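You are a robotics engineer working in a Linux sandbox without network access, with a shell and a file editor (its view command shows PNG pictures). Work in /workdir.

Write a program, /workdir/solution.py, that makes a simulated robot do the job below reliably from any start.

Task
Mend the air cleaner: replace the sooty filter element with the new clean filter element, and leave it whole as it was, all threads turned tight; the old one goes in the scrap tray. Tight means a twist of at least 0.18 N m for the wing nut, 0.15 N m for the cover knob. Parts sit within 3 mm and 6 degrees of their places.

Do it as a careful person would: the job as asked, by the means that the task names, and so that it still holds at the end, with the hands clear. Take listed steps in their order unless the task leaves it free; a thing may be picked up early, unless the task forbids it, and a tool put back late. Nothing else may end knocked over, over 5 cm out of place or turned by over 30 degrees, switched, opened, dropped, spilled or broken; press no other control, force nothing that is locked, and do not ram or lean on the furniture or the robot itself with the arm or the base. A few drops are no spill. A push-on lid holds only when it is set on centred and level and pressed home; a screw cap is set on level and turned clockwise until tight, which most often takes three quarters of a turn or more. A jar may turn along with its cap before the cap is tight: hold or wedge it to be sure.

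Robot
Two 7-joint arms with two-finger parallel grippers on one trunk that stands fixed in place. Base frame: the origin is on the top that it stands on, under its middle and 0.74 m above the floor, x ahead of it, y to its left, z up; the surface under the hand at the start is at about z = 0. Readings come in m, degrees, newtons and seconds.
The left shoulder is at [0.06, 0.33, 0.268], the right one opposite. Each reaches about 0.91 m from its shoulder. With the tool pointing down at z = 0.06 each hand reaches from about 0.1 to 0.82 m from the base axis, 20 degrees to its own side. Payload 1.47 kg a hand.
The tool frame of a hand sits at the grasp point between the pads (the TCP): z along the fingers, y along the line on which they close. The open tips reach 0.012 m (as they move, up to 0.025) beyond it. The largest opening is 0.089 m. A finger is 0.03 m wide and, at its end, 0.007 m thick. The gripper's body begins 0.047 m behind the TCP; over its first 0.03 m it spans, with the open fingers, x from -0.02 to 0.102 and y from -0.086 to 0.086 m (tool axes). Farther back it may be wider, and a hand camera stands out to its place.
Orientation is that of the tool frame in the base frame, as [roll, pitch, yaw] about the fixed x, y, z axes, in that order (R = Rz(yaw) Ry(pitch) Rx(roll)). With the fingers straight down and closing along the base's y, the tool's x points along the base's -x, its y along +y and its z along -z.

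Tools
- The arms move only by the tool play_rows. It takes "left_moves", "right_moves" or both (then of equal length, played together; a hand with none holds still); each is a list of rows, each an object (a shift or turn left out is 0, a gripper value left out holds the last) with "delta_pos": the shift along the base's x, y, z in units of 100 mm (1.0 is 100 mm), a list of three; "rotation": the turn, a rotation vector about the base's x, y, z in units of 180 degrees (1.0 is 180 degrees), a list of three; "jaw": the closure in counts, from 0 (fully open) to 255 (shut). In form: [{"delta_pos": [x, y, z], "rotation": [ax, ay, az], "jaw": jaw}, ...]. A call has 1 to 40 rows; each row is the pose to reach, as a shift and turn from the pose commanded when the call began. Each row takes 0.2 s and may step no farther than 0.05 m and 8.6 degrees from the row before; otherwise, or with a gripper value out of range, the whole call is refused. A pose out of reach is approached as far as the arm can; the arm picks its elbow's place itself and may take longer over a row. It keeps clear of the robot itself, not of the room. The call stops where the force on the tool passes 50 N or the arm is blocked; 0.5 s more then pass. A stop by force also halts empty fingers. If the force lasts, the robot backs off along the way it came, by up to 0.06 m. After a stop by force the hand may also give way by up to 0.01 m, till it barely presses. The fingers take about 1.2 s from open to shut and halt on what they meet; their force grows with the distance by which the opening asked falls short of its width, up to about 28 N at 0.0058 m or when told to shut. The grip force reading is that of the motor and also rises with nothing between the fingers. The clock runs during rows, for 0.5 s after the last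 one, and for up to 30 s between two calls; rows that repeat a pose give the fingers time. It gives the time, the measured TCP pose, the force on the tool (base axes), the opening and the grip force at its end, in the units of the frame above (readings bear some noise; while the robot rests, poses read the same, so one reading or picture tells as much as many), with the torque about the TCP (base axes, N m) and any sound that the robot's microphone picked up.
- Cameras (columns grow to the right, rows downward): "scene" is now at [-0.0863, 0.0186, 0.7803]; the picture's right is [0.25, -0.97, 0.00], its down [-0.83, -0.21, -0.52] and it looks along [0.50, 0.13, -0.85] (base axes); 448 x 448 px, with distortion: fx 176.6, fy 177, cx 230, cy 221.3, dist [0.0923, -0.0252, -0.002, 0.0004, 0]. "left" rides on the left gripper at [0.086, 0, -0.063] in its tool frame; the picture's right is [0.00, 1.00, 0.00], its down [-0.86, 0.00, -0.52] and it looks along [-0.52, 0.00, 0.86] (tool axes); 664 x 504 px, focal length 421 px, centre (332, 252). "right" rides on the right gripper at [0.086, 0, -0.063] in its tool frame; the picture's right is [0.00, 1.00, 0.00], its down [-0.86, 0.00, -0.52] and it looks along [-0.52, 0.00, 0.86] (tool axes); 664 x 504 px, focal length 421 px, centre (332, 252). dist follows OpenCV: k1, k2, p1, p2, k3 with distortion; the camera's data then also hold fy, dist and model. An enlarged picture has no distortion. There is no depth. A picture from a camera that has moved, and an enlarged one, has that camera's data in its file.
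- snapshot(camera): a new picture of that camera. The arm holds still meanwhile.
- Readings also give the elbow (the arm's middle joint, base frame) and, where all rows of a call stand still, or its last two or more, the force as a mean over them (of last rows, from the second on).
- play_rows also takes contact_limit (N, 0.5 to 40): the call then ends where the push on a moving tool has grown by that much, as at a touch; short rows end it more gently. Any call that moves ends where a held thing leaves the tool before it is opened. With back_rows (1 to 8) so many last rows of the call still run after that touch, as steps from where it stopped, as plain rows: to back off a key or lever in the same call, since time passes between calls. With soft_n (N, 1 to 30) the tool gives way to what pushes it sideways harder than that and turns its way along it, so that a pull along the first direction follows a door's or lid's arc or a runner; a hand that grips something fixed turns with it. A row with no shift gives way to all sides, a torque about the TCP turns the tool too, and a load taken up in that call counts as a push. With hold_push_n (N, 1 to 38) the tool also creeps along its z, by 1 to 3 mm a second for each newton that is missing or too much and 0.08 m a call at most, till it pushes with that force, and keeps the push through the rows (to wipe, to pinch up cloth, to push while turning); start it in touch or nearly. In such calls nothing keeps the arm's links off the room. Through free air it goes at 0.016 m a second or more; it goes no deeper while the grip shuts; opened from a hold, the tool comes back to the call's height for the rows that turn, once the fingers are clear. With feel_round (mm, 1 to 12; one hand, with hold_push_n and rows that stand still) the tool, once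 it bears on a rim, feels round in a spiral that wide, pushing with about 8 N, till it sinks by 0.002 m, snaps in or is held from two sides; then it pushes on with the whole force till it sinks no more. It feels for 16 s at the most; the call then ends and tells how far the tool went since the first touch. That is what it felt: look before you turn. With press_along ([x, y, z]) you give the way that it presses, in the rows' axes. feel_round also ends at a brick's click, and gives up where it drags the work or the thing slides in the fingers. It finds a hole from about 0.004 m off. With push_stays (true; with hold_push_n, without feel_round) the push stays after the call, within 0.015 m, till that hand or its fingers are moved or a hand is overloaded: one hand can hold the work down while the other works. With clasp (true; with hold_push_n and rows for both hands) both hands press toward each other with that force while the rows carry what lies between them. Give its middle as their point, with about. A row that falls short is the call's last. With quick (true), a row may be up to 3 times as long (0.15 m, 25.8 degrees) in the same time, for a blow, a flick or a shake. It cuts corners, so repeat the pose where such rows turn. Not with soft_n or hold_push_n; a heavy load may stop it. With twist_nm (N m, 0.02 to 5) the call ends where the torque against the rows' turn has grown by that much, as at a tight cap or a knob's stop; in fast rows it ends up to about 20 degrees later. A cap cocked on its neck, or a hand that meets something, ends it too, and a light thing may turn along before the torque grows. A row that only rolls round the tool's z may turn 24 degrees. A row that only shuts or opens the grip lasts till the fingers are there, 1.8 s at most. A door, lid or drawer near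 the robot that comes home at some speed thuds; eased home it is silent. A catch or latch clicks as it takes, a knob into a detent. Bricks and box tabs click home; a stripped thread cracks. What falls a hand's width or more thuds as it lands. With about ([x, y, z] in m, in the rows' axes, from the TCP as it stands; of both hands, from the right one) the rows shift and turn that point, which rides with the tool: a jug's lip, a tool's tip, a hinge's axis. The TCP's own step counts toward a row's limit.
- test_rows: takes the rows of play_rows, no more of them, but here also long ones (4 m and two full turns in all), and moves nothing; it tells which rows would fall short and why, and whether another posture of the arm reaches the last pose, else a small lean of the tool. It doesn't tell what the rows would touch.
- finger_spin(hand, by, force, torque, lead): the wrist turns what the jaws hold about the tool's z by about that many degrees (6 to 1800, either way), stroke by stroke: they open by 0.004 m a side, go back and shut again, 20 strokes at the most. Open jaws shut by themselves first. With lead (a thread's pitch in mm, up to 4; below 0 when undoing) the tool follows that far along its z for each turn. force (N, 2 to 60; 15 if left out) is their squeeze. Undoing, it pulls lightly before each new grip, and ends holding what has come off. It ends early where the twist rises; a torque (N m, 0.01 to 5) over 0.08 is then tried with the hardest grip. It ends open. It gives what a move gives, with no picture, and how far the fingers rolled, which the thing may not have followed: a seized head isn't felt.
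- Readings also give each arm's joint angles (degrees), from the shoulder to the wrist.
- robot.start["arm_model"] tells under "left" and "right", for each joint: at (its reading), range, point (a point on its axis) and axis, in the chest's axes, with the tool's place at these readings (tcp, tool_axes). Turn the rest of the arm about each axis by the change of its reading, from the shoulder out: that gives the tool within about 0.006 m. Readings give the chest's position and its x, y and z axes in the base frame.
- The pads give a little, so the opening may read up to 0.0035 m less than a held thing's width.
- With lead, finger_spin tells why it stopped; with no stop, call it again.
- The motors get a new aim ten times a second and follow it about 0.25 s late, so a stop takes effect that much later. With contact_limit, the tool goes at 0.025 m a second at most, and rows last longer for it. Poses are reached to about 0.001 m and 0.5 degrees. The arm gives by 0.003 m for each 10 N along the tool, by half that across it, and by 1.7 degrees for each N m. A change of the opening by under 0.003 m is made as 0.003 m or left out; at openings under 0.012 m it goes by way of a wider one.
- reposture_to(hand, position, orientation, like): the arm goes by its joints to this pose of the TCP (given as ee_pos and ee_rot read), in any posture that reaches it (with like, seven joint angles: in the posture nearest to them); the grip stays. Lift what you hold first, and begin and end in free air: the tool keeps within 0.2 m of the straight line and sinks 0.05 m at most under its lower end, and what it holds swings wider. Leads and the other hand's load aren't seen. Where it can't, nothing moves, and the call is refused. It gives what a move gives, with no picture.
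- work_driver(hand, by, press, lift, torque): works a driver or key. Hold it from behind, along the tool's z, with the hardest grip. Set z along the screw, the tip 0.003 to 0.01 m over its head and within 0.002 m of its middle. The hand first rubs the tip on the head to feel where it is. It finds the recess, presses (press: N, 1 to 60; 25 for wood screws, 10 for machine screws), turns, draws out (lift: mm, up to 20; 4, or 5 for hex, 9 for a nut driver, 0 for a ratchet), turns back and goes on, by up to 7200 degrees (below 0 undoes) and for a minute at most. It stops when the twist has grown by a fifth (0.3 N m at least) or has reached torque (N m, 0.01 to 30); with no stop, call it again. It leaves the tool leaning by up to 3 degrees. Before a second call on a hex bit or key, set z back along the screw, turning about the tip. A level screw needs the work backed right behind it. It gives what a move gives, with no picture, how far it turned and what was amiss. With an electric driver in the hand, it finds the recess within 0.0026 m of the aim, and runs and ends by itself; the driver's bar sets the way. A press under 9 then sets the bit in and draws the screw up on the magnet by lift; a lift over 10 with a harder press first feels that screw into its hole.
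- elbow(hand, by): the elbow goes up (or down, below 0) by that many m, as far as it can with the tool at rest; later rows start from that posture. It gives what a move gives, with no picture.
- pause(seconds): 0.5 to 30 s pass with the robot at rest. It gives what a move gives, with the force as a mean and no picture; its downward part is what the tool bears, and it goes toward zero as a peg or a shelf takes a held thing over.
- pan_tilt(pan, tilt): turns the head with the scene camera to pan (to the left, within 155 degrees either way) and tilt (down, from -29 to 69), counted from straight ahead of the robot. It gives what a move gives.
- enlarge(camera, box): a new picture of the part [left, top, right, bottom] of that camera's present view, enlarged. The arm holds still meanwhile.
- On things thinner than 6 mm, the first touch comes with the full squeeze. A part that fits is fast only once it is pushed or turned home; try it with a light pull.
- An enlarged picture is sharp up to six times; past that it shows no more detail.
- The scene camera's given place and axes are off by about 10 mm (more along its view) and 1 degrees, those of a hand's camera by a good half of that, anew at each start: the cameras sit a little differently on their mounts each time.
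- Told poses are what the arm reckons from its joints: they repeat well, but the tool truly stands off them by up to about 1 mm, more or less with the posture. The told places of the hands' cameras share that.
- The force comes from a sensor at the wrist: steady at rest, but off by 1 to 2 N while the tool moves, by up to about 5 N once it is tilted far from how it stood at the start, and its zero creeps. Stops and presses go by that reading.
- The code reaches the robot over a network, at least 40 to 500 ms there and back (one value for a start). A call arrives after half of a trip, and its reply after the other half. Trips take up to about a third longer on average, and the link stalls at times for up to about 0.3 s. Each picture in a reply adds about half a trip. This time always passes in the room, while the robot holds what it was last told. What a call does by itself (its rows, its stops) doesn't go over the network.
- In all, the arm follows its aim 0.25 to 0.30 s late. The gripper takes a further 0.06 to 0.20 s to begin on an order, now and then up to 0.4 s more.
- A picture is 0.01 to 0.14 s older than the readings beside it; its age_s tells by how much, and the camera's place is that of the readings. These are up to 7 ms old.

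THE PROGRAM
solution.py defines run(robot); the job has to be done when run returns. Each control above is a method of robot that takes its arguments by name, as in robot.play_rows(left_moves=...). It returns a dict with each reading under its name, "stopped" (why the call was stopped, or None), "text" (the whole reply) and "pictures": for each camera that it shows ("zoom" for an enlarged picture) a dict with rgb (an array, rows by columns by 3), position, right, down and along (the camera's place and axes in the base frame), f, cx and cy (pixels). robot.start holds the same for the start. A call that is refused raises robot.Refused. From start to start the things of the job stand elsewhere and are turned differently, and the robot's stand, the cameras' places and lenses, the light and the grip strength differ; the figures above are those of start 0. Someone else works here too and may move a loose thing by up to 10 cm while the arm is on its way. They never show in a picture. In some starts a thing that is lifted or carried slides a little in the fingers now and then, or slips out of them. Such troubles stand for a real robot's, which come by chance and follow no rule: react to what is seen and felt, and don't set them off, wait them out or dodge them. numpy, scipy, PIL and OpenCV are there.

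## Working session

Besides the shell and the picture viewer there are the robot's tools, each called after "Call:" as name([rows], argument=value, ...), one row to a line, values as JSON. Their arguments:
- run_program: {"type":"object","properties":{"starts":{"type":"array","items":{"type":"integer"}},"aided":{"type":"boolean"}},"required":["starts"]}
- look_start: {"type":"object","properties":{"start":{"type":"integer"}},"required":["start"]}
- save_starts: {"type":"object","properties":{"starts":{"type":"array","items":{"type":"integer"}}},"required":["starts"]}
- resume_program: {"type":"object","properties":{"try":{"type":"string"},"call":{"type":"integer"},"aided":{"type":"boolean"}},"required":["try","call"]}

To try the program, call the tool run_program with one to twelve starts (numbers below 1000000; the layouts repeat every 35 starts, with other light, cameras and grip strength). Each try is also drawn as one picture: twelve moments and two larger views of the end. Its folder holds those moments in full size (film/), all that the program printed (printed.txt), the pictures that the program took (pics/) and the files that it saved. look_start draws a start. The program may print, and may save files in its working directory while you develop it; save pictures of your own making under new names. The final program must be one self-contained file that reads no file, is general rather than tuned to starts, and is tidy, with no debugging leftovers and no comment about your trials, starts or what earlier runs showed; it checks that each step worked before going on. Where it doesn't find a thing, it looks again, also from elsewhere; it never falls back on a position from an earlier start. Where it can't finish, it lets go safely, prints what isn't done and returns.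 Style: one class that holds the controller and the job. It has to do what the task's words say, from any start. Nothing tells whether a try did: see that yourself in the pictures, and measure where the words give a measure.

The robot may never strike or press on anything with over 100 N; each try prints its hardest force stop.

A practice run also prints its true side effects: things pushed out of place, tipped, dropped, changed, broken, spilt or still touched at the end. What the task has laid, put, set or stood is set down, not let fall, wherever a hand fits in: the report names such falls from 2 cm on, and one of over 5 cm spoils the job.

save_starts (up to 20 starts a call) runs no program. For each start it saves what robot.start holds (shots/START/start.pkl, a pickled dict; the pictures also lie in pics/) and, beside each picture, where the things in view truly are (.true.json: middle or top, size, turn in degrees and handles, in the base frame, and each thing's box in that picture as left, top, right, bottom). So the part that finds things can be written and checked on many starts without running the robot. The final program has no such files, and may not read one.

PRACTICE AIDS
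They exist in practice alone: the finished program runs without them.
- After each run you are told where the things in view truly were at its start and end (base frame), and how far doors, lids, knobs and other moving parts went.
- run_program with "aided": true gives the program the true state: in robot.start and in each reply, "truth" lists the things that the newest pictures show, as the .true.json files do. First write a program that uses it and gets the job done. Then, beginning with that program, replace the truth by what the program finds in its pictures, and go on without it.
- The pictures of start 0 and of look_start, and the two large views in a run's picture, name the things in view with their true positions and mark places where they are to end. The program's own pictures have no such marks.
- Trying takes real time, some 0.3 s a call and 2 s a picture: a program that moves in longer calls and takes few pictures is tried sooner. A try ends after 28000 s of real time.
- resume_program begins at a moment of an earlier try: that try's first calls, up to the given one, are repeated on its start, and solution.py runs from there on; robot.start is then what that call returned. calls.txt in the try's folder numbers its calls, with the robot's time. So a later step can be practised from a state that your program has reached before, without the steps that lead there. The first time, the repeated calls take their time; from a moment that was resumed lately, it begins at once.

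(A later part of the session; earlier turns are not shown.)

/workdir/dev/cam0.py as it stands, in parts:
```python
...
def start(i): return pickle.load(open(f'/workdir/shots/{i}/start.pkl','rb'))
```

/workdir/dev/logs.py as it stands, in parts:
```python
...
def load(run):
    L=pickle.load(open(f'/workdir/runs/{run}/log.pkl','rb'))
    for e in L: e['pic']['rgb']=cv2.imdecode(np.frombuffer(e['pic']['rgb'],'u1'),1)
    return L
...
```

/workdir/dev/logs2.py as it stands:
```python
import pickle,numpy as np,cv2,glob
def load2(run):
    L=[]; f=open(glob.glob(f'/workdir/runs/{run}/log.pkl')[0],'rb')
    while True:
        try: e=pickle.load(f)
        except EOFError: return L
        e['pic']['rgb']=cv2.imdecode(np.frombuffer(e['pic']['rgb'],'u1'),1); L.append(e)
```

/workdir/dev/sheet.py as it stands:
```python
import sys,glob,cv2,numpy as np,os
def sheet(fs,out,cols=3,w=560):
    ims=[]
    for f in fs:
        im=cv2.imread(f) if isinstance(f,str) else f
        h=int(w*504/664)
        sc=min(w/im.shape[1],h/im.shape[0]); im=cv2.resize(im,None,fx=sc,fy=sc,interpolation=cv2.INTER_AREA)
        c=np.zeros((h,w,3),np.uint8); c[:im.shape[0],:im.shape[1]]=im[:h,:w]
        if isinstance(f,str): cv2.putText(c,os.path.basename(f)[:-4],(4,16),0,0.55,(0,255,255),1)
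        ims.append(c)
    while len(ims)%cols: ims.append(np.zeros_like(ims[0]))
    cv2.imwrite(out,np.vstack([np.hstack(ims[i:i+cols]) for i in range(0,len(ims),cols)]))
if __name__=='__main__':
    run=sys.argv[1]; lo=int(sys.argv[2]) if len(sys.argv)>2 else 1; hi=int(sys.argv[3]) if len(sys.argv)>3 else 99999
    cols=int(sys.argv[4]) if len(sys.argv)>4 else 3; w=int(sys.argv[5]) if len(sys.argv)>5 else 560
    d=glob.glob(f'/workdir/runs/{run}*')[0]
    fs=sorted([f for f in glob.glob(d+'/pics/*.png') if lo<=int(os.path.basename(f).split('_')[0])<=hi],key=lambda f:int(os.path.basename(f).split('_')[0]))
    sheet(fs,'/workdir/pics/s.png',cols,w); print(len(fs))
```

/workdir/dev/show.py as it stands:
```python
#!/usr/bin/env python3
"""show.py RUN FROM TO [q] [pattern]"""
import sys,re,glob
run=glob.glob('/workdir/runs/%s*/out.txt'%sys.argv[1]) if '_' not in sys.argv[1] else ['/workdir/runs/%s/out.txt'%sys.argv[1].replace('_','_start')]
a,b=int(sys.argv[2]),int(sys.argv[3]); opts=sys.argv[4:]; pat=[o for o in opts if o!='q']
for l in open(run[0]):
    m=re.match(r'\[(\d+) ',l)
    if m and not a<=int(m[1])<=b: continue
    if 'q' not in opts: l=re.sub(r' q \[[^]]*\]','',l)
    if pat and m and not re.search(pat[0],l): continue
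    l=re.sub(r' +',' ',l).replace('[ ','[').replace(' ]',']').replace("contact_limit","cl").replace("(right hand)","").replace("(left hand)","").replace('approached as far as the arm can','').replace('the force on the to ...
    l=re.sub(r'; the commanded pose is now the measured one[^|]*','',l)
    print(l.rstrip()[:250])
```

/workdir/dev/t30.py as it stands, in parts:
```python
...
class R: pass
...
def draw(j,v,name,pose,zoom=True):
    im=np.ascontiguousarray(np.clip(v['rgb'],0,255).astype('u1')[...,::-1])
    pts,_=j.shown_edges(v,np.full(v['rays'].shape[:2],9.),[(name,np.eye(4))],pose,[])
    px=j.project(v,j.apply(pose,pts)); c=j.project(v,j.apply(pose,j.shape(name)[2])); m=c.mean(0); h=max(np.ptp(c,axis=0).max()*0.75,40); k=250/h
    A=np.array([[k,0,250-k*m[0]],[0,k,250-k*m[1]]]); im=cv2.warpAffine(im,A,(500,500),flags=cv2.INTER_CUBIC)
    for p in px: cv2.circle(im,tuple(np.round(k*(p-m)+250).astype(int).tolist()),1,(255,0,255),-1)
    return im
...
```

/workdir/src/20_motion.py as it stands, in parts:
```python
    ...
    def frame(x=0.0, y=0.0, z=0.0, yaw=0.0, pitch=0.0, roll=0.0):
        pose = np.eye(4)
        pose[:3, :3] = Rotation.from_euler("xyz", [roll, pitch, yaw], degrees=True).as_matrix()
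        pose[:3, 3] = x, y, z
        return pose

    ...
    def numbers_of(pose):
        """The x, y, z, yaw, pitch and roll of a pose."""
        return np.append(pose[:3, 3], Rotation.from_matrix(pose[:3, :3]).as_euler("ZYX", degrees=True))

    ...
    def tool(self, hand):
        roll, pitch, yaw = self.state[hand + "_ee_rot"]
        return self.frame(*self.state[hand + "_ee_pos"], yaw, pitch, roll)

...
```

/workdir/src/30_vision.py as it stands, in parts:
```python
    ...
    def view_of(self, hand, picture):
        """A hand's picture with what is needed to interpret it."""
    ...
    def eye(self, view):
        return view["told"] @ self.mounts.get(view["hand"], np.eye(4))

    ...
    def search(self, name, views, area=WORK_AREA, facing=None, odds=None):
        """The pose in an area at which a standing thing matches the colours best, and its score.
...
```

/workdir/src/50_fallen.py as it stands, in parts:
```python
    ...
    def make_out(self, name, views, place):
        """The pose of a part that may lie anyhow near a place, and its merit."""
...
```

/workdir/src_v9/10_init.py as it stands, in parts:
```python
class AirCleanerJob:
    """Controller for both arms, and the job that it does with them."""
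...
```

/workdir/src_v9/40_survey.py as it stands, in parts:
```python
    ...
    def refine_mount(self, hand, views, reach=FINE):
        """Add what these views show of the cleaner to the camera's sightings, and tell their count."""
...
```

View /workdir/pics/s.png

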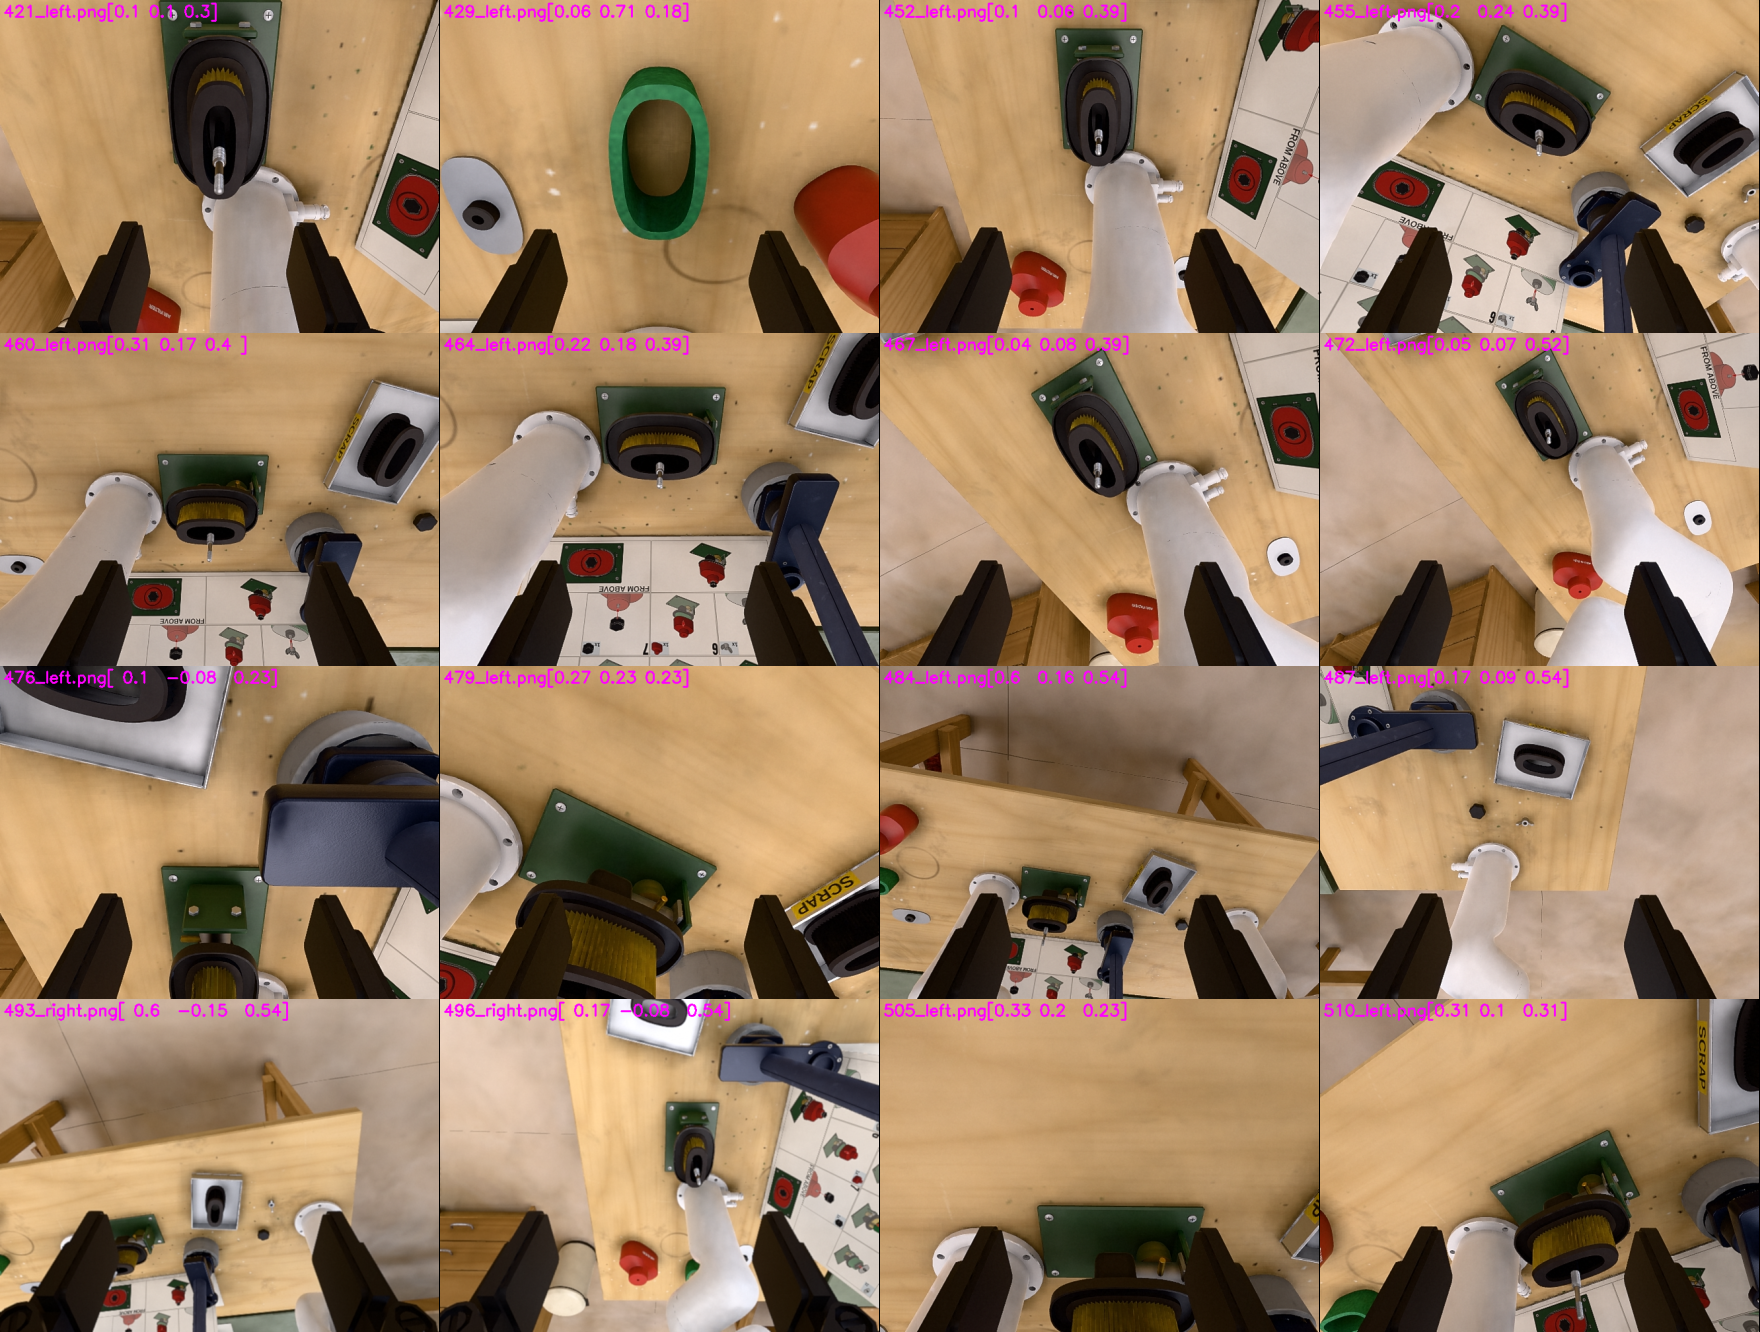

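```bash
cd /workdir; for r in "038_154 350 366" "038_155 330 341" "040_237 326 339" "038_161 445 457" "040_231 380 397" "040_240 360 368"; do python3 dev/show.py $r | grep -v "^DONE\|^GAVE\|^Not\|test \|approach" | cut -c1-170; done
```

```text
[350 1032 1748] play r 9 [-0.381 -0.1602 0.1296 -180.] w 0.0517 1.4 F [0.1 0.3 -0.8] Tz 0.03
[350 1032 1748] TAKE right sleeve True
[351 1039 1764] play r 7 [-0.3806 -0.1598 0.3941 -180.] w 0.0517 1.7 F [-0.5 0.1 -0.7] Tz 0.03
[352 1042 1769] play r 2 [-0.3617 -0.1734 0.4596 -178.4] w 0.0517 1.8 F [-0.3 0.3 -0.5] Tz 0.03
[353 1048 1781] play r 25 [0.3797 -0.3957 0.4668 -12.6] w 0.0517 1.9 F [-0.6 0.7 -0.1] Tz 0.02
[354 1050 1785] play r 1 [0.3796 -0.3994 0.46 -9.9] w 0.0517 1.8 F [0.2 -0.1 -0.4] Tz 0.03
[355 1052 1788] repo r 0 [0.38 -0.3999 0.4597 -9.8] w 0.0517 1.6 F [0.2 0.4 -0.4] Tz 0.03
[357 1057 1800] play r 6 [0.227 -0.2506 0.4365 -44.2] w 0.0517 1.7 F [0. 0.1 -0.8] Tz 0.03
[358 1062 1808] play r 19 [0.0157 0.1169 0.3947 39.8] w 0.0517 0.8 F [-0.1 0.3 -0.2] Tz 0.03
[361 1066 1814] SLIPPED in play_rows
[362 1068 1816] play r 1 [0.0553 0.0985 0.3182 42.7] w 0.072 0.1 F [-0.6 0.1 -0.5] Tz 0.02
[363 1070 1818] play r 5 [0.0548 0.0978 0.3779 42.7] w 0.072 0.1 F [0.1 0.5 -0.5] Tz 0.04
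[364 1072 1820] play r 1 [0.0548 0.0978 0.3779 42.7] w 0.072 0.0 F [0.1 0.3 -0.6] Tz 0.03
[364 1072 1820] FIND sleeve
[365 1077 1826] play r 10 [0.0397 0.1242 0.3784 120.] w 0.072 0.1 F [-0.3 0. -0.4] Tz 0.02
[366 1079 1828] play r 3 [0.0402 0.1248 0.2603 119.9] w 0.072 0.1 F [-0.2 1. -0.6] Tz 0.05
[330 1019 1743] play r 17 {'cl': 6} [0.0506 -0.1699 0.1319 89.9] w 0.0748 0.0 F [-0.2 -0.4 2.4] Tz 0.0
[331 1021 1747] play r 1 [0.0507 -0.1699 0.132 89.9] w 0.056 16.5 F [-0.3 -0.4 2.4] Tz 0.0
[332 1025 1753] play r 13 [0.0509 -0.1706 0.261 89.8] w 0.056 16.4 F [-0.2 -0.1 2.] Tz -0.01
[332 1025 1753] TAKE right sleeve True
[333 1042 1788] play r 4 [0.0868 -0.1304 0.3715 94.7] w 0.056 15.9 F [-0.2 -0.4 1.4] Tz 0.0
[334 1044 1792] play r 4 [0.1056 -0.2009 0.4501 99.2] w 0.056 16.4 F [-0.3 -0.2 1.9] Tz -0.01
[335 1045 1795] play r 2 [0.1407 -0.1699 0.3946 89.7] w 0.056 16.4 F [-0.4 -0.4 2.1] Tz 0.0
[338 1051 1802] SLIPPED in reposture_to
[339 1053 1804] play r 1 [0.2005 -0.0195 0.4397 60.2] w 0.0724 0.2 F [-0.2 -0.3 2.] Tz -0.01
[340 1055 1806] play r 5 [0.2002 -0.0199 0.4993 60.2] w 0.0724 0.1 F [-0.3 -0.3 2.] Tz -0.01
[341 1056 1808] play r 1 [0.2002 -0.02 0.4993 60.2] w 0.0724 0.1 F [-0.4 -0.3 2.] Tz -0.01
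[341 1056 1808] FIND sleeve
[326 630 1114] play r 1 [0.3911 -0.4293 0.1158 134.6] w 0.0752 0.1 F [0.7 -0.4 -0.2] Tz 0.0
[328 631 1117] look 35 right [0.3911 -0.4293 0.1158 134.6 -0.2 0.1]
[328 631 1119] measure sleeve shift [-0.2 0.6 0. 0. 0. 0.] merit 0.94 err [-0.4 -0. 0. -0.2] 1.9s
[328 631 1119] LINE UP right sleeve (array([0.391, -0.43 , 0.036, 134.785, 0. , 0.]), 'span 0.0560 price 0.0 after 0')
[329 633 1121] play r 1 [0.3905 -0.4298 0.116 135.1] w 0.0752 0.0 F [0.8 -0.3 -0.2] Tz 0.01
[330 634 1122] play r 1 [0.3904 -0.4308 0.081 135.] w 0.0752 0.1 F [0.8 -0.3 -0.2] Tz 0.02
[331 636 1124] play r 9 {'cl': 6} [0.3905 -0.4302 0.0364 135.1] w 0.0752 0.0 F [0.6 -0.3 -0.1] Tz 0.01
[332 639 1127] play r 1 [0.3905 -0.4302 0.0362 135.1] w 0.052 2.5 F [0.9 -0.4 -0.2] Tz 0.0 stopped in row 1 : the held thing left the tool
[333 640 1130] play r 8 [0.3897 -0.4299 0.0661 135.] w 0.0515 1.9 F [0.2 -0.4 -0.5] Tz 0.0 stopped in row 4 : the held thing left the tool
[333 640 1130] TAKE right sleeve True
[336 643 1136] SLIPPED in play_rows
[337 645 1138] play r 1 [0.3892 -0.4302 0.1748 135.1] w 0.0725 0.0 F [0.6 -0.4 -0.5] Tz 0.0
[338 647 1140] play r 5 [0.3887 -0.4297 0.2346 135.1] w 0.0725 0.1 F [0.6 -0.2 -0.9] Tz 0.0
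[339 648 1141] play r 1 [0.3892 -0.4299 0.2348 135.1] w 0.0725 0.1 F [0.6 -0.4 -0.5] Tz 0.0
[339 648 1141] FIND sleeve
[445 1230 2129] look 49 right [0.0578 -0.5266 0.129 -88.6 0. 0.2]
[445 1230 2130] measure sleeve shift [-0.4 -0.1 0.2 -0. 0. 0.] merit 0.95 err [0.1 0.3 0.5 -0.4] 0.9s
[445 1230 2130] LINE UP right sleeve (array([0.058, -0.527, 0.049, -88.439, 0. , 0.]), 'span 0.0560 price 4.0 after 0')
[446 1232 2132] play r 1 [0.0578 -0.5264 0.13 -88.1] w 0.0752 0.1 F [0.1 0.1 -0.2] Tz 0.01
[447 1233 2134] play r 1 [0.0578 -0.5269 0.0951 -88.1] w 0.0752 0.0 F [0.1 -0.1 -0.3] Tz 0.02
[448 1236 2137] play r 9 {'cl': 6} [0.0578 -0.5265 0.0501 -88.1] w 0.0752 0.1 F [0. 0. -0.2] Tz 0.02
[449 1238 2141] play r 1 [0.0578 -0.5266 0.0506 -88.1] w 0.0516 1.5 F [0.2 -0.2 0.1] Tz 0.02
[450 1241 2147] play r 8 [0.0578 -0.5268 0.1303 -88.1] w 0.0516 1.8 F [0. 0.2 -0.5] Tz 0.02
[450 1241 2147] TAKE right sleeve True
[451 1249 2165] play r 7 [0.0583 -0.5265 0.395 -88.1] w 0.0508 0.1 F [0.2 -0.2 -0.4] Tz 0.02
[454 1253 2170] SLIPPED in reposture_to
[455 1254 2171] play r 1 [0.0581 -0.5267 0.3947 -88.2] w 0.072 0.1 F [0.2 0.1 -0.5] Tz 0.01
[456 1256 2173] play r 5 [0.0586 -0.5269 0.455 -88.1] w 0.072 0.0 F [0.2 0.1 -0.6] Tz 0.01
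[457 1257 2175] play r 1 [0.0585 -0.5269 0.4547 -88.2] w 0.072 0.0 F [0.2 0.1 -0.6] Tz 0.01
[457 1257 2175] FIND sleeve
[380 741 1462] play r 9 [0.0495 -0.6013 0.3803 -135.3] w 0.0512 2.0 F [0. 0. -0.6] Tz -0.01
[381 742 1464] play r 2 [0.0495 -0.6014 0.3805 -135.3] w 0.0516 2.0 F [0.1 -0.2 -0.5] Tz 0.0
[382 745 1472] repo r 0 [0.2654 -0.3144 0.3904 -22.7] w 0.0512 1.3 F [0. -0.5 -0.5] Tz -0.01
[383 748 1479] repo r 0 [0.0508 -0.1706 0.3811 90.2] w 0.0512 1.2 F [0. -0.1 -0.7] Tz -0.01
[385 750 1486] play r 2 [0.0332 -0.2068 0.4034 76.6] w 0.0516 1.2 F [-0.2 -0.3 -0.8] Tz -0.01
[386 752 1490] play r 5 [0.0818 -0.1734 0.3902 103.1] w 0.0516 1.8 F [-0.3 -0.3 -0.4] Tz -0.01
[387 753 1493] play r 4 [0.0507 -0.1711 0.2482 89.9] w 0.0512 1.8 F [0. -0.1 -0.5] Tz 0.0
[389 755 1496] look 39 right [0.0509 -0.171 0.248 90. -0.1 0.2]
[389 755 1503] measure sleeve shift [8.7 2.3 -12.5 0.9 -1.6 -0.] merit 0.37 err [-1.5 9.1 11.6 0.9] 6.4s
[389 755 1508] measure sleeve shift [8.7 2.3 -12.5 0.9 -1.6 -0.] merit 0.37 err [-1.5 9.1 11.6 0.9] 5.6s
[389 755 1509] measure cleaner shift [-0.3 -0. -0.2 -0. 0. 0.] merit 0.89 err [53.1 -330.5 -0. 0.1] 0.4s
[390 762 1517] play r 1 [0.0508 -0.171 0.2479 90.] w 0.0508 0.1 F [0.1 -0.2 -0.3] Tz 0.0
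[391 762 1518] play r 1 [0.0506 -0.1704 0.2358 89.9] w 0.0508 0.3 F [-0.2 -0.2 -0.3] Tz 0.0
[392 768 1528] play r 24 {'cl': 4} [0.0512 -0.1701 0.1457 90.] w 0.0508 0.5 F [-0.9 -0.8 0.7] Tz 0.02 stopped in row 24 : TOUCH; the commanded pose now lies on the row's 
[395 772 1537] play r 1 [0.0511 -0.1701 0.1459 89.9] w 0.0716 0.2 F [0.1 -0.2 -0.4] Tz 0.0
[396 773 1539] play r 5 [0.0507 -0.1709 0.2061 90.] w 0.0716 0.0 F [-0.3 -0.2 -0.6] Tz -0.01
[397 774 1540] play r 1 [0.0508 -0.1707 0.206 89.9] w 0.0716 0.1 F [-0.2 -0.3 -0.3] Tz -0.01
[397 774 1540] FIND sleeve
[360 776 1457] look 38 left [0.2111 0.5504 0.1158 89.6 0. -0.1]
[360 776 1458] measure sleeve shift [0.1 0.1 0.5 0. 0. 0.] merit 0.95 err [0. 0. 0.5 -0.2] 0.7s
[360 776 1458] LINE UP left sleeve (array([0.211, 0.55 , 0.036, 89.762, 0. , 0.]), 'span 0.0560 price 0.0 after 0')
[361 778 1460] play l 1 [0.211 0.5504 0.1158 90.2] w 0.0752 0.2 F [0.1 -0.7 0.4] Tz 0.0
[362 779 1461] play l 1 [0.2109 0.55 0.0814 90.1] w 0.0752 0.0 F [0.2 0. 0.1] Tz 0.0
[363 782 1464] play l 9 {'cl': 6} [0.211 0.5501 0.0361 90.1] w 0.0752 0.0 F [0. -0.3 0.5] Tz -0.01
[364 784 1467] play l 1 [0.2109 0.5501 0.0359 90.1] w 0.0536 6.3 F [0. -0.3 0.5] Tz 0.0 stopped in row 1 : the held thing left the tool
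[365 787 1471] play l 9 [0.2106 0.5499 0.116 90.1] w 0.0514 1.6 F [0.4 -0.3 0.1] Tz -0.01
[365 787 1471] TAKE left sleeve True
[366 791 1483] play l 7 [0.1546 0.5657 0.3705 81.8] w 0.0511 1.6 F [0.1 -0.4 0.5] Tz 0.0
[367 793 1487] play l 6 [0.1695 0.4204 0.3808 111.7] w 0.0514 1.6 F [-0.3 -0.2 0.6] Tz -0.01
[368 795 1490] play l 3 [0.1211 0.4604 0.3805 90.] w 0.0514 1.4 F [0.4 -0.4 0.2] Tz -0.01
```

```bash
cd /workdir; ls shots | tr '\n' ' '; cat > dev/t47.py <<'EOF'
"""Replay from the pictures of a run without logs."""
from t30 import *
import json,glob
np.set_printoptions(precision=3,suppress=True,linewidth=200)
def bare_job(layout):
    r=R(); r.start=pickle.load(open(f'/workdir/shots/{layout}/start.pkl','rb')); j=S.AirCleanerJob(r)
    j.balls_now=lambda *a:(np.zeros((1,3))+9,np.zeros(1),np.zeros(1,int))
    p=r.start['pictures']['left']; told=np.eye(4); told[:3]=np.transpose([p[k] for k in("right","down","along","position")])
    j.cam=np.linalg.inv(j.tool('left'))@told
    return j
def pview(j,run,n,width=0.072):
    f=glob.glob(f'/workdir/runs/{run}/pics/{n:03d}_*.png')[0]; h=f.split('_')[-1][:-4]
    p=json.load(open(f[:-3]+'json')); p['rgb']=cv2.imread(f)[...,::-1].copy()
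    told=np.eye(4); told[:3]=np.transpose([p[k] for k in("right","down","along","position")])
    x,y,z,yaw,pitch,roll=j.numbers_of(told@np.linalg.inv(j.cam))
    j.state.update({h+'_ee_pos':[x,y,z],h+'_ee_rot':[roll,pitch,yaw],h+'_width':width})
    return j.view_of(h,p)
if __name__=='__main__':
    run='041_start1000'; j=bare_job(20)
    j.stack={'new element':j.frame(z=0.078)}
    j.things={'cleaner':j.frame(0.1,0.18,0,90),'tray':j.frame(0.172,-0.072,0,167)}
    V={n:pview(j,run,n) for n in(421,452,455,460,464,467,472,476,479,484,487,493,496,505,510)}
    j.sightings['left']=[]; j.refine_mount('left',[V[n] for n in(421,452,455,460,464,467)],S.COARSE); j.sightings['left']=[]; j.refine_mount('left',[V[n] for n in(421,452,455,460,464,467)])
    print(j.numbers_of(j.mounts['left']),j.numbers_of(j.things['cleaner']))
    pose,sc=j.search('sleeve',[V[n] for n in(460,472,484,487,493,496)]); print(j.numbers_of(pose),sc)
    w=j.weigh
    def wl(*a):
        r=w(*a); 
        if r[1]>0: print('  %.1f %.2f'%r[:2],j.numbers_of(r[2]))
        return r
    j.weigh=wl
    pose,m=j.make_out('sleeve',[V[505],V[510]],pose); print(j.numbers_of(pose),m)
    sheet([draw(j,V[n],'sleeve',pose) for n in(505,510)]+[np.dstack([V[n]['colours']['green']*255]*3).astype('u1') for n in(505,510)],'/workdir/pics/s.png',4,440)
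    for n,pts in((510,[(20,480),(310,290),(420,240)]),(505,[(200,360),(350,330)]),(484,[(10,330),(230,320)])):
        for x,y in pts: print(n,V[n]['rgb'][y,x])
EOF
cd dev; python3 t47.py
```

```text
0 1 10 11 12 13 139 14 15 152 16 17 18 19 2 20 21 22 23 24 25 26 27 28 29 3 30 31 32 33 34 39 4 5 57 6 69 7 8 9 [ 0.    -0.004  0.003 -0.352 -0.007 -0.208] [ 0.099  0.181  0.    89.961  0.     0.   ]
[  0.1     0.131   0.    174.      0.      0.   ] 0.4567795991897583
  28.4 0.40 [ 0.116  0.148  0.028 89.026  0.    91.832]
  7.9 0.31 [ 0.128  0.143  0.025 80.281 24.077 19.11 ]
  13.7 0.39 [   0.132    0.147    0.045   77.319   -6.378 -174.745]
  17.5 0.41 [ 0.127  0.147  0.006 82.871  0.835  4.958]
  9.1 0.31 [   0.151    0.159    0.052 -100.454  -11.179  151.338]
  2.3 0.29 [   0.125    0.135    0.047 -142.623   11.169  147.29 ]
  14.6 0.38 [ 0.114  0.148  0.027 88.76   2.381 93.186]
  14.6 0.38 [ 0.114  0.148  0.027 88.76   2.381 93.186]
[ 0.116  0.148  0.029 89.026  0.    91.832] 0.4005305039787798
510 [ 61.676 124.451  76.122]
510 [38.094 50.725 31.875]
510 [16.332 30.582  8.933]
505 [144.625 127.031 114.127]
505 [30.982 44.488 24.072]
484 [22.2   72.2   27.471]
484 [35.444 49.598 29.82 ]
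```

View /workdir/pics/s.png

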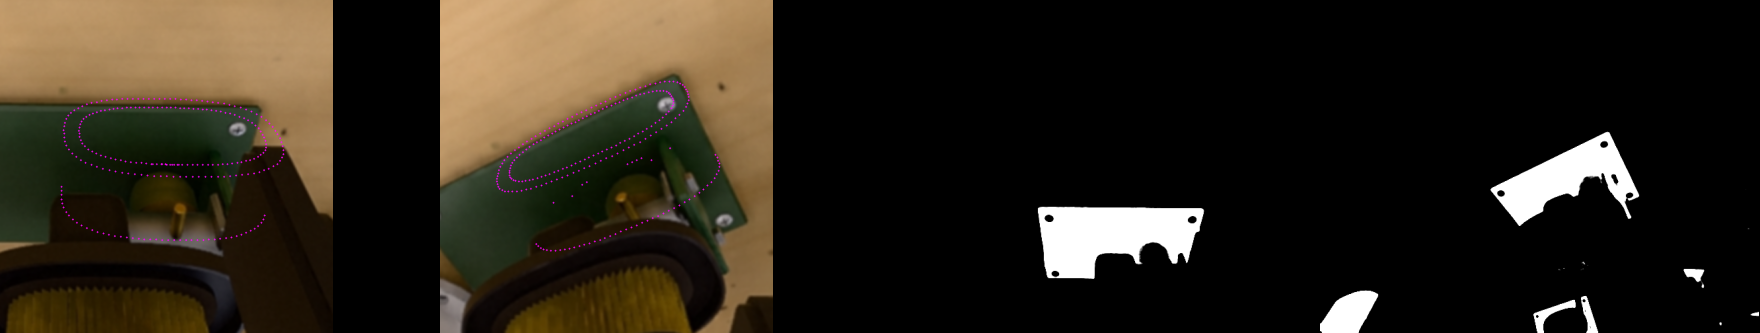

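```bash
cd /workdir; ls; wc -l src/*.py; md5sum solution.py; cat src/30_vision.py
```

```text
dev
mont.py
pics
runs
shots
solution.py
src
src_v1
src_v2
src_v3
src_v4
src_v5
src_v6
src_v7
src_v8
src_v9
start0
tab.py
    58 src/00_head.py
   157 src/05_parts.py
    31 src/10_init.py
   484 src/20_motion.py
   178 src/30_vision.py
   165 src/35_edges.py
   216 src/40_survey.py
   273 src/50_fallen.py
   205 src/60_taking.py
   116 src/65_placing.py
   142 src/70_fitting.py
   114 src/80_job.py
     8 src/90_run.py
  2147 total
07badab769d58ae0ed2acfed5bb2c8ef  solution.py

    # ------------------------------------------------------------------ pictures

    def look(self, hand):
        """Let the arm settle and take a picture with the hand's camera."""
        self.call("pause", seconds=0.5)
        self.aim[hand] = self.tool(hand)
        return self.view_of(hand, self.call("snapshot", camera=hand)["pictures"][hand])

    def view_of(self, hand, picture):
        """A hand's picture with what is needed to interpret it."""
        told, tool, width = np.eye(4), self.tool(hand), self.width(hand)
        told[:3] = np.transpose([picture[key] for key in ("right", "down", "along", "position")])
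        lens = self.lenses.setdefault(hand, self.apply(np.linalg.inv(tool), told[:3, 3]))
        told[:3, 3] = self.apply(tool, lens)
        focal = picture["f"], picture.get("fy", picture["f"])
        view = {"hand": hand, "told": told, "tool": tool, "focal": np.array(focal, float),
                "middle": np.array([picture["cx"], picture["cy"]]) - 0.5,
                "dist": picture.get("dist"),
                "rgb": cv2.GaussianBlur(picture["rgb"].astype(np.float32), (0, 0), 0.8),
                "balls": [], "fingers": [], "held": []}
        for arm in SIDE:
            centres, radii, link = self.balls_now(arm)
            shown = link < (7 if arm == hand else 8)
            view["balls"] += list(zip(centres[shown], radii[shown]))
        reach = self.tip_reach(width)
        for side in (1, -1):
            view["fingers"] += [
                (tool @ self.frame(0, side * (width / 2 + 0.005), reach - 0.03), (0.0155, 0.005, 0.03)),
                (tool @ self.frame(0, side * (width / 2 + 0.022), reach - 0.062), (0.012, 0.02, 0.03))]
        if self.loads[hand]:
            view["held"].append((self.loads[hand][0], tool @ self.loads[hand][1]))
        height, breadth = view["rgb"].shape[:2]
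        pixels = np.stack(np.meshgrid(np.arange(1.5, breadth, 4), np.arange(1.5, height, 4)), -1)
        flat = (pixels - view["middle"]) / view["focal"]
        if view["dist"] is not None:
            flat = cv2.undistortPoints(flat.reshape(-1, 1, 2), np.eye(3),
                                       np.array(view["dist"], float)).reshape(flat.shape)
        rays = np.concatenate([flat, np.ones_like(flat[..., :1])], axis=-1)
        view["rays"] = rays / np.linalg.norm(rays, axis=-1, keepdims=True)
        view["colours"] = self.colour_maps(view)
        return view

    def eye(self, view):
        return view["told"] @ self.mounts.get(view["hand"], np.eye(4))

    def project(self, view, points, eye=None):
        """The pixels at which a view shows some points."""
        eye = self.eye(view) if eye is None else eye
        local = (points - eye[:3, 3]) @ eye[:3, :3]
        flat = np.clip(local[..., :2] / np.maximum(local[..., 2:], 1e-3), -2.5, 2.5)
        if view["dist"] is not None:
            k1, k2, p1, p2, k3 = view["dist"]
            x, y = flat[..., 0], flat[..., 1]
            square = x * x + y * y
            bent = np.minimum(square, (view["rays"][0, 0, 2] ** -2 - 1) * 1.1)
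            gain = 1 + bent * (k1 + bent * (k2 + bent * k3))
            flat = np.stack([x * gain + 2 * p1 * x * y + p2 * (square + 2 * x * x),
                             y * gain + 2 * p2 * x * y + p1 * (square + 2 * y * y)], axis=-1)
        return (flat * view["focal"] + view["middle"]).astype(np.float32)

    def free_range(self, view, ignore=()):
        """How far each ray of a view runs before the robot or a known thing stops it."""
        eye = self.eye(view)
        slack = 0.001 if view["hand"] in self.mounts else 0.008
        rays = view["rays"] @ eye[:3, :3].T
        depth = np.full(rays.shape[:2], 9.0)
        for centre, radius in view["balls"]:
            along = rays @ (centre - eye[:3, 3])
            miss = np.sum((centre - eye[:3, 3]) ** 2) - along ** 2
            hit = (miss < (radius + slack) ** 2) & (along > 0)
            depth[hit] = np.minimum(depth[hit], along[hit] - radius)
        boxes = [(pose, np.add(half, rounding))
                 for pose, half, rounding in self.room(ignore, view["held"])]
        for pose, half in boxes + view["fingers"]:
            origin = (eye[:3, 3] - pose[:3, 3]) @ pose[:3, :3]
            slopes = 1 / (rays @ pose[:3, :3] + 1e-12)
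            span = np.add(half, slack) * np.abs(slopes)
            enter, leave = (-origin * slopes - span).max(-1), (-origin * slopes + span).min(-1)
            hit = (enter < leave) & (leave > 0)
            depth[hit] = np.minimum(depth[hit], enter[hit])
        return depth.astype(np.float32)

    def in_sight(self, view, depth, points, pixels):
        """Which points lie inside the picture and before all that is known to block it."""
        column, row = np.moveaxis(pixels // 4, -1, 0).astype(int)
        inside = (row >= 1) & (row < len(depth) - 1) & (column >= 1) & (column < len(depth[0]) - 1)
        distance = np.linalg.norm(points - self.eye(view)[:3, 3], axis=-1)
        return inside & (depth[row * inside, column * inside] > distance - 0.004)

    @staticmethod
    def ramp(values, zero, one):
        return np.clip((values - zero) / (one - zero), 0, 1)

    def colour_maps(self, view):
        """How much each pixel looks like each material, judged against the table's wood."""
        logs = np.log(view["rgb"] + 10)
        eye = self.eye(view)
        rays = view["rays"] @ eye[:3, :3].T
        ground = eye[:3, 3] + rays * eye[2, 3] / np.maximum(-rays[..., 2:], 1e-3)
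        sample = logs[1::4, 1::4][:rays.shape[0], :rays.shape[1]]
        warm, cool = sample[..., 0] - sample[..., 1], sample[..., 2] - sample[..., 1]
        wooden = (np.abs(warm - 0.18) < 0.16) & (np.abs(cool + 0.42) < 0.16)
        wooden &= (sample[..., 1] > 4.2) & (np.abs(ground[..., 1]) < 0.6)
        wooden &= np.abs(ground[..., 0] - 0.2) < 0.35
        if wooden.sum() > 300:
            self.wood[view["hand"]] = np.median(sample[wooden], axis=0)
        logs -= self.wood.get(view["hand"], np.log([200, 165, 112])).astype(np.float32)
        light, warm, cool = logs.mean(axis=2), logs[..., 0] - logs[..., 1], logs[..., 2] - logs[..., 1]
        ramp, bluish = self.ramp, cool - 0.2 * np.maximum(light, -0.6)
        red, green = ramp(warm, 0.3, 0.45), ramp(-warm - 0.5 * cool, 0.08, 0.16) * ramp(warm, -0.15, -0.22)
        wood = ramp(np.abs(bluish), 0.15, 0.09) * ramp(np.abs(warm), 0.14, 0.08) * ramp(light, -0.8, -0.6)
        yellow = ramp(bluish, -0.25, -0.45) * (1 - red) * (1 - green)
        dark = np.maximum(ramp(light, -0.55, -0.8) * (1 - red) * (1 - green), yellow)
        pale = ramp(bluish - warm, 0.22, 0.34) * ramp(light, -1.0, -0.7) * (1 - green)
        printed = cv2.morphologyEx(pale, cv2.MORPH_CLOSE, np.ones((41, 41), np.uint8))
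        return {"wood": wood, "around": wood, "red": red, "green": green, "base": green,
                "steel": (1 - wood) * (1 - red) * (1 - green), "dark": dark, "yellow": yellow,
                "pale": pale, "paper": printed * (1 - wood)}

    # ------------------------------------------------------------------ finding things by colour

    @staticmethod
    def oval(half_length, half_breadth, squareness, count):
        """Evenly spaced points on a rounded rectangle."""
        angles = np.linspace(0, 2 * np.pi, 721)
        points = np.stack([np.cos(angles), np.sin(angles)], axis=1)
        points /= np.sum(np.abs(points) ** squareness, axis=1, keepdims=True) ** (1 / squareness)
        points *= half_length, half_breadth
        run = np.append(0, np.cumsum(np.linalg.norm(np.diff(points, axis=0), axis=1)))
        marks = (np.arange(count) + 0.5) * run[-1] / count
        return np.stack([np.interp(marks, run, column) for column in points.T], axis=1)

    def layer(self, views, depths, colour, xs, ys, z, hopeful=False):
        """A level slice through the scene: how far the views agree on a colour at each point."""
        points = np.stack([*np.meshgrid(xs, ys), np.full((len(ys), len(xs)), z)], axis=-1)
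        total, count, best = (np.zeros(points.shape[:2], np.float32) for _ in range(3))
        for view, depth in zip(views, depths):
            pixels = self.project(view, points)
            seen = self.in_sight(view, depth, points, pixels)
            value = cv2.remap(view["colours"][colour], pixels, None, cv2.INTER_LINEAR) * seen
            total, count, best = total + value, count + seen, np.maximum(best, value)
        if hopeful:
            return np.where(count > 0, best, np.float32(0.45))
        return (total + 0.1) / (count + 0.25)

    def search(self, name, views, area=WORK_AREA, facing=None, odds=None):
        """The pose in an area at which a standing thing matches the colours best, and its score.
        It may have to face a place, and a map of the table may weight the score."""
        cell = float(np.clip(PARTS[name]["size"][0] / 22, 0.003, 0.008))
        pad = int((PARTS[name]["size"][0] * 0.62 + 0.04) / cell)
        xs, ys = (np.arange(area[k] - pad * cell, area[k + 2] + pad * cell, cell) for k in (0, 1))
        depths = [self.free_range(view, (name,)) for view in views]
        rings = []
        for colour, height, length, breadth, squareness, *shift in PARTS[name]["colours"]:
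            hopeful = colour in ("around", "base")
            rings.append((colour == "around", self.oval(length, breadth, squareness, 24) + (0, sum(shift)),
                          self.layer(views, depths, colour, xs, ys, height, hopeful)))
        rows, columns = len(ys) - 2 * pad, len(xs) - 2 * pad
        places = np.stack(np.meshgrid(xs[pad:-pad], ys[pad:-pad]), axis=-1)
        squares = ((places - WORK_AREA[:2]) / CELL).astype(np.float32)
        weights = 1 if odds is None else cv2.remap(odds, squares, None, cv2.INTER_LINEAR)
        best = (0.0, np.eye(4))
        for yaw in np.arange(0, PARTS[name]["period"], 4 if facing is not None else 6):
            turn, sums, counts = self.frame(yaw=yaw)[:2, :2], np.zeros((2, rows, columns), np.float32), [0, 0]
            for outside, ring, layer in rings:
                for column, row in np.round(ring @ turn.T / cell).astype(int) + pad:
                    sums[int(outside)] += layer[row:row + rows, column:column + columns]
                counts[int(outside)] += len(ring)
            scores = weights * (sums[0] / counts[0]) ** 2 * (0.4 + 0.6 * sums[1] / counts[1])
            if facing is not None:
                away = places - facing[:2, 3]
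                distance = np.linalg.norm(away, axis=-1)
                scores *= (away @ turn[:, 1] > 0.6 * distance + 0.02) & (distance < 0.42)
            row, column = np.unravel_index(scores.argmax(), scores.shape)
            if scores[row, column] > best[0]:
                best = float(scores[row, column]), self.frame(*places[row, column], 0, yaw)
        return best[1], best[0]
```

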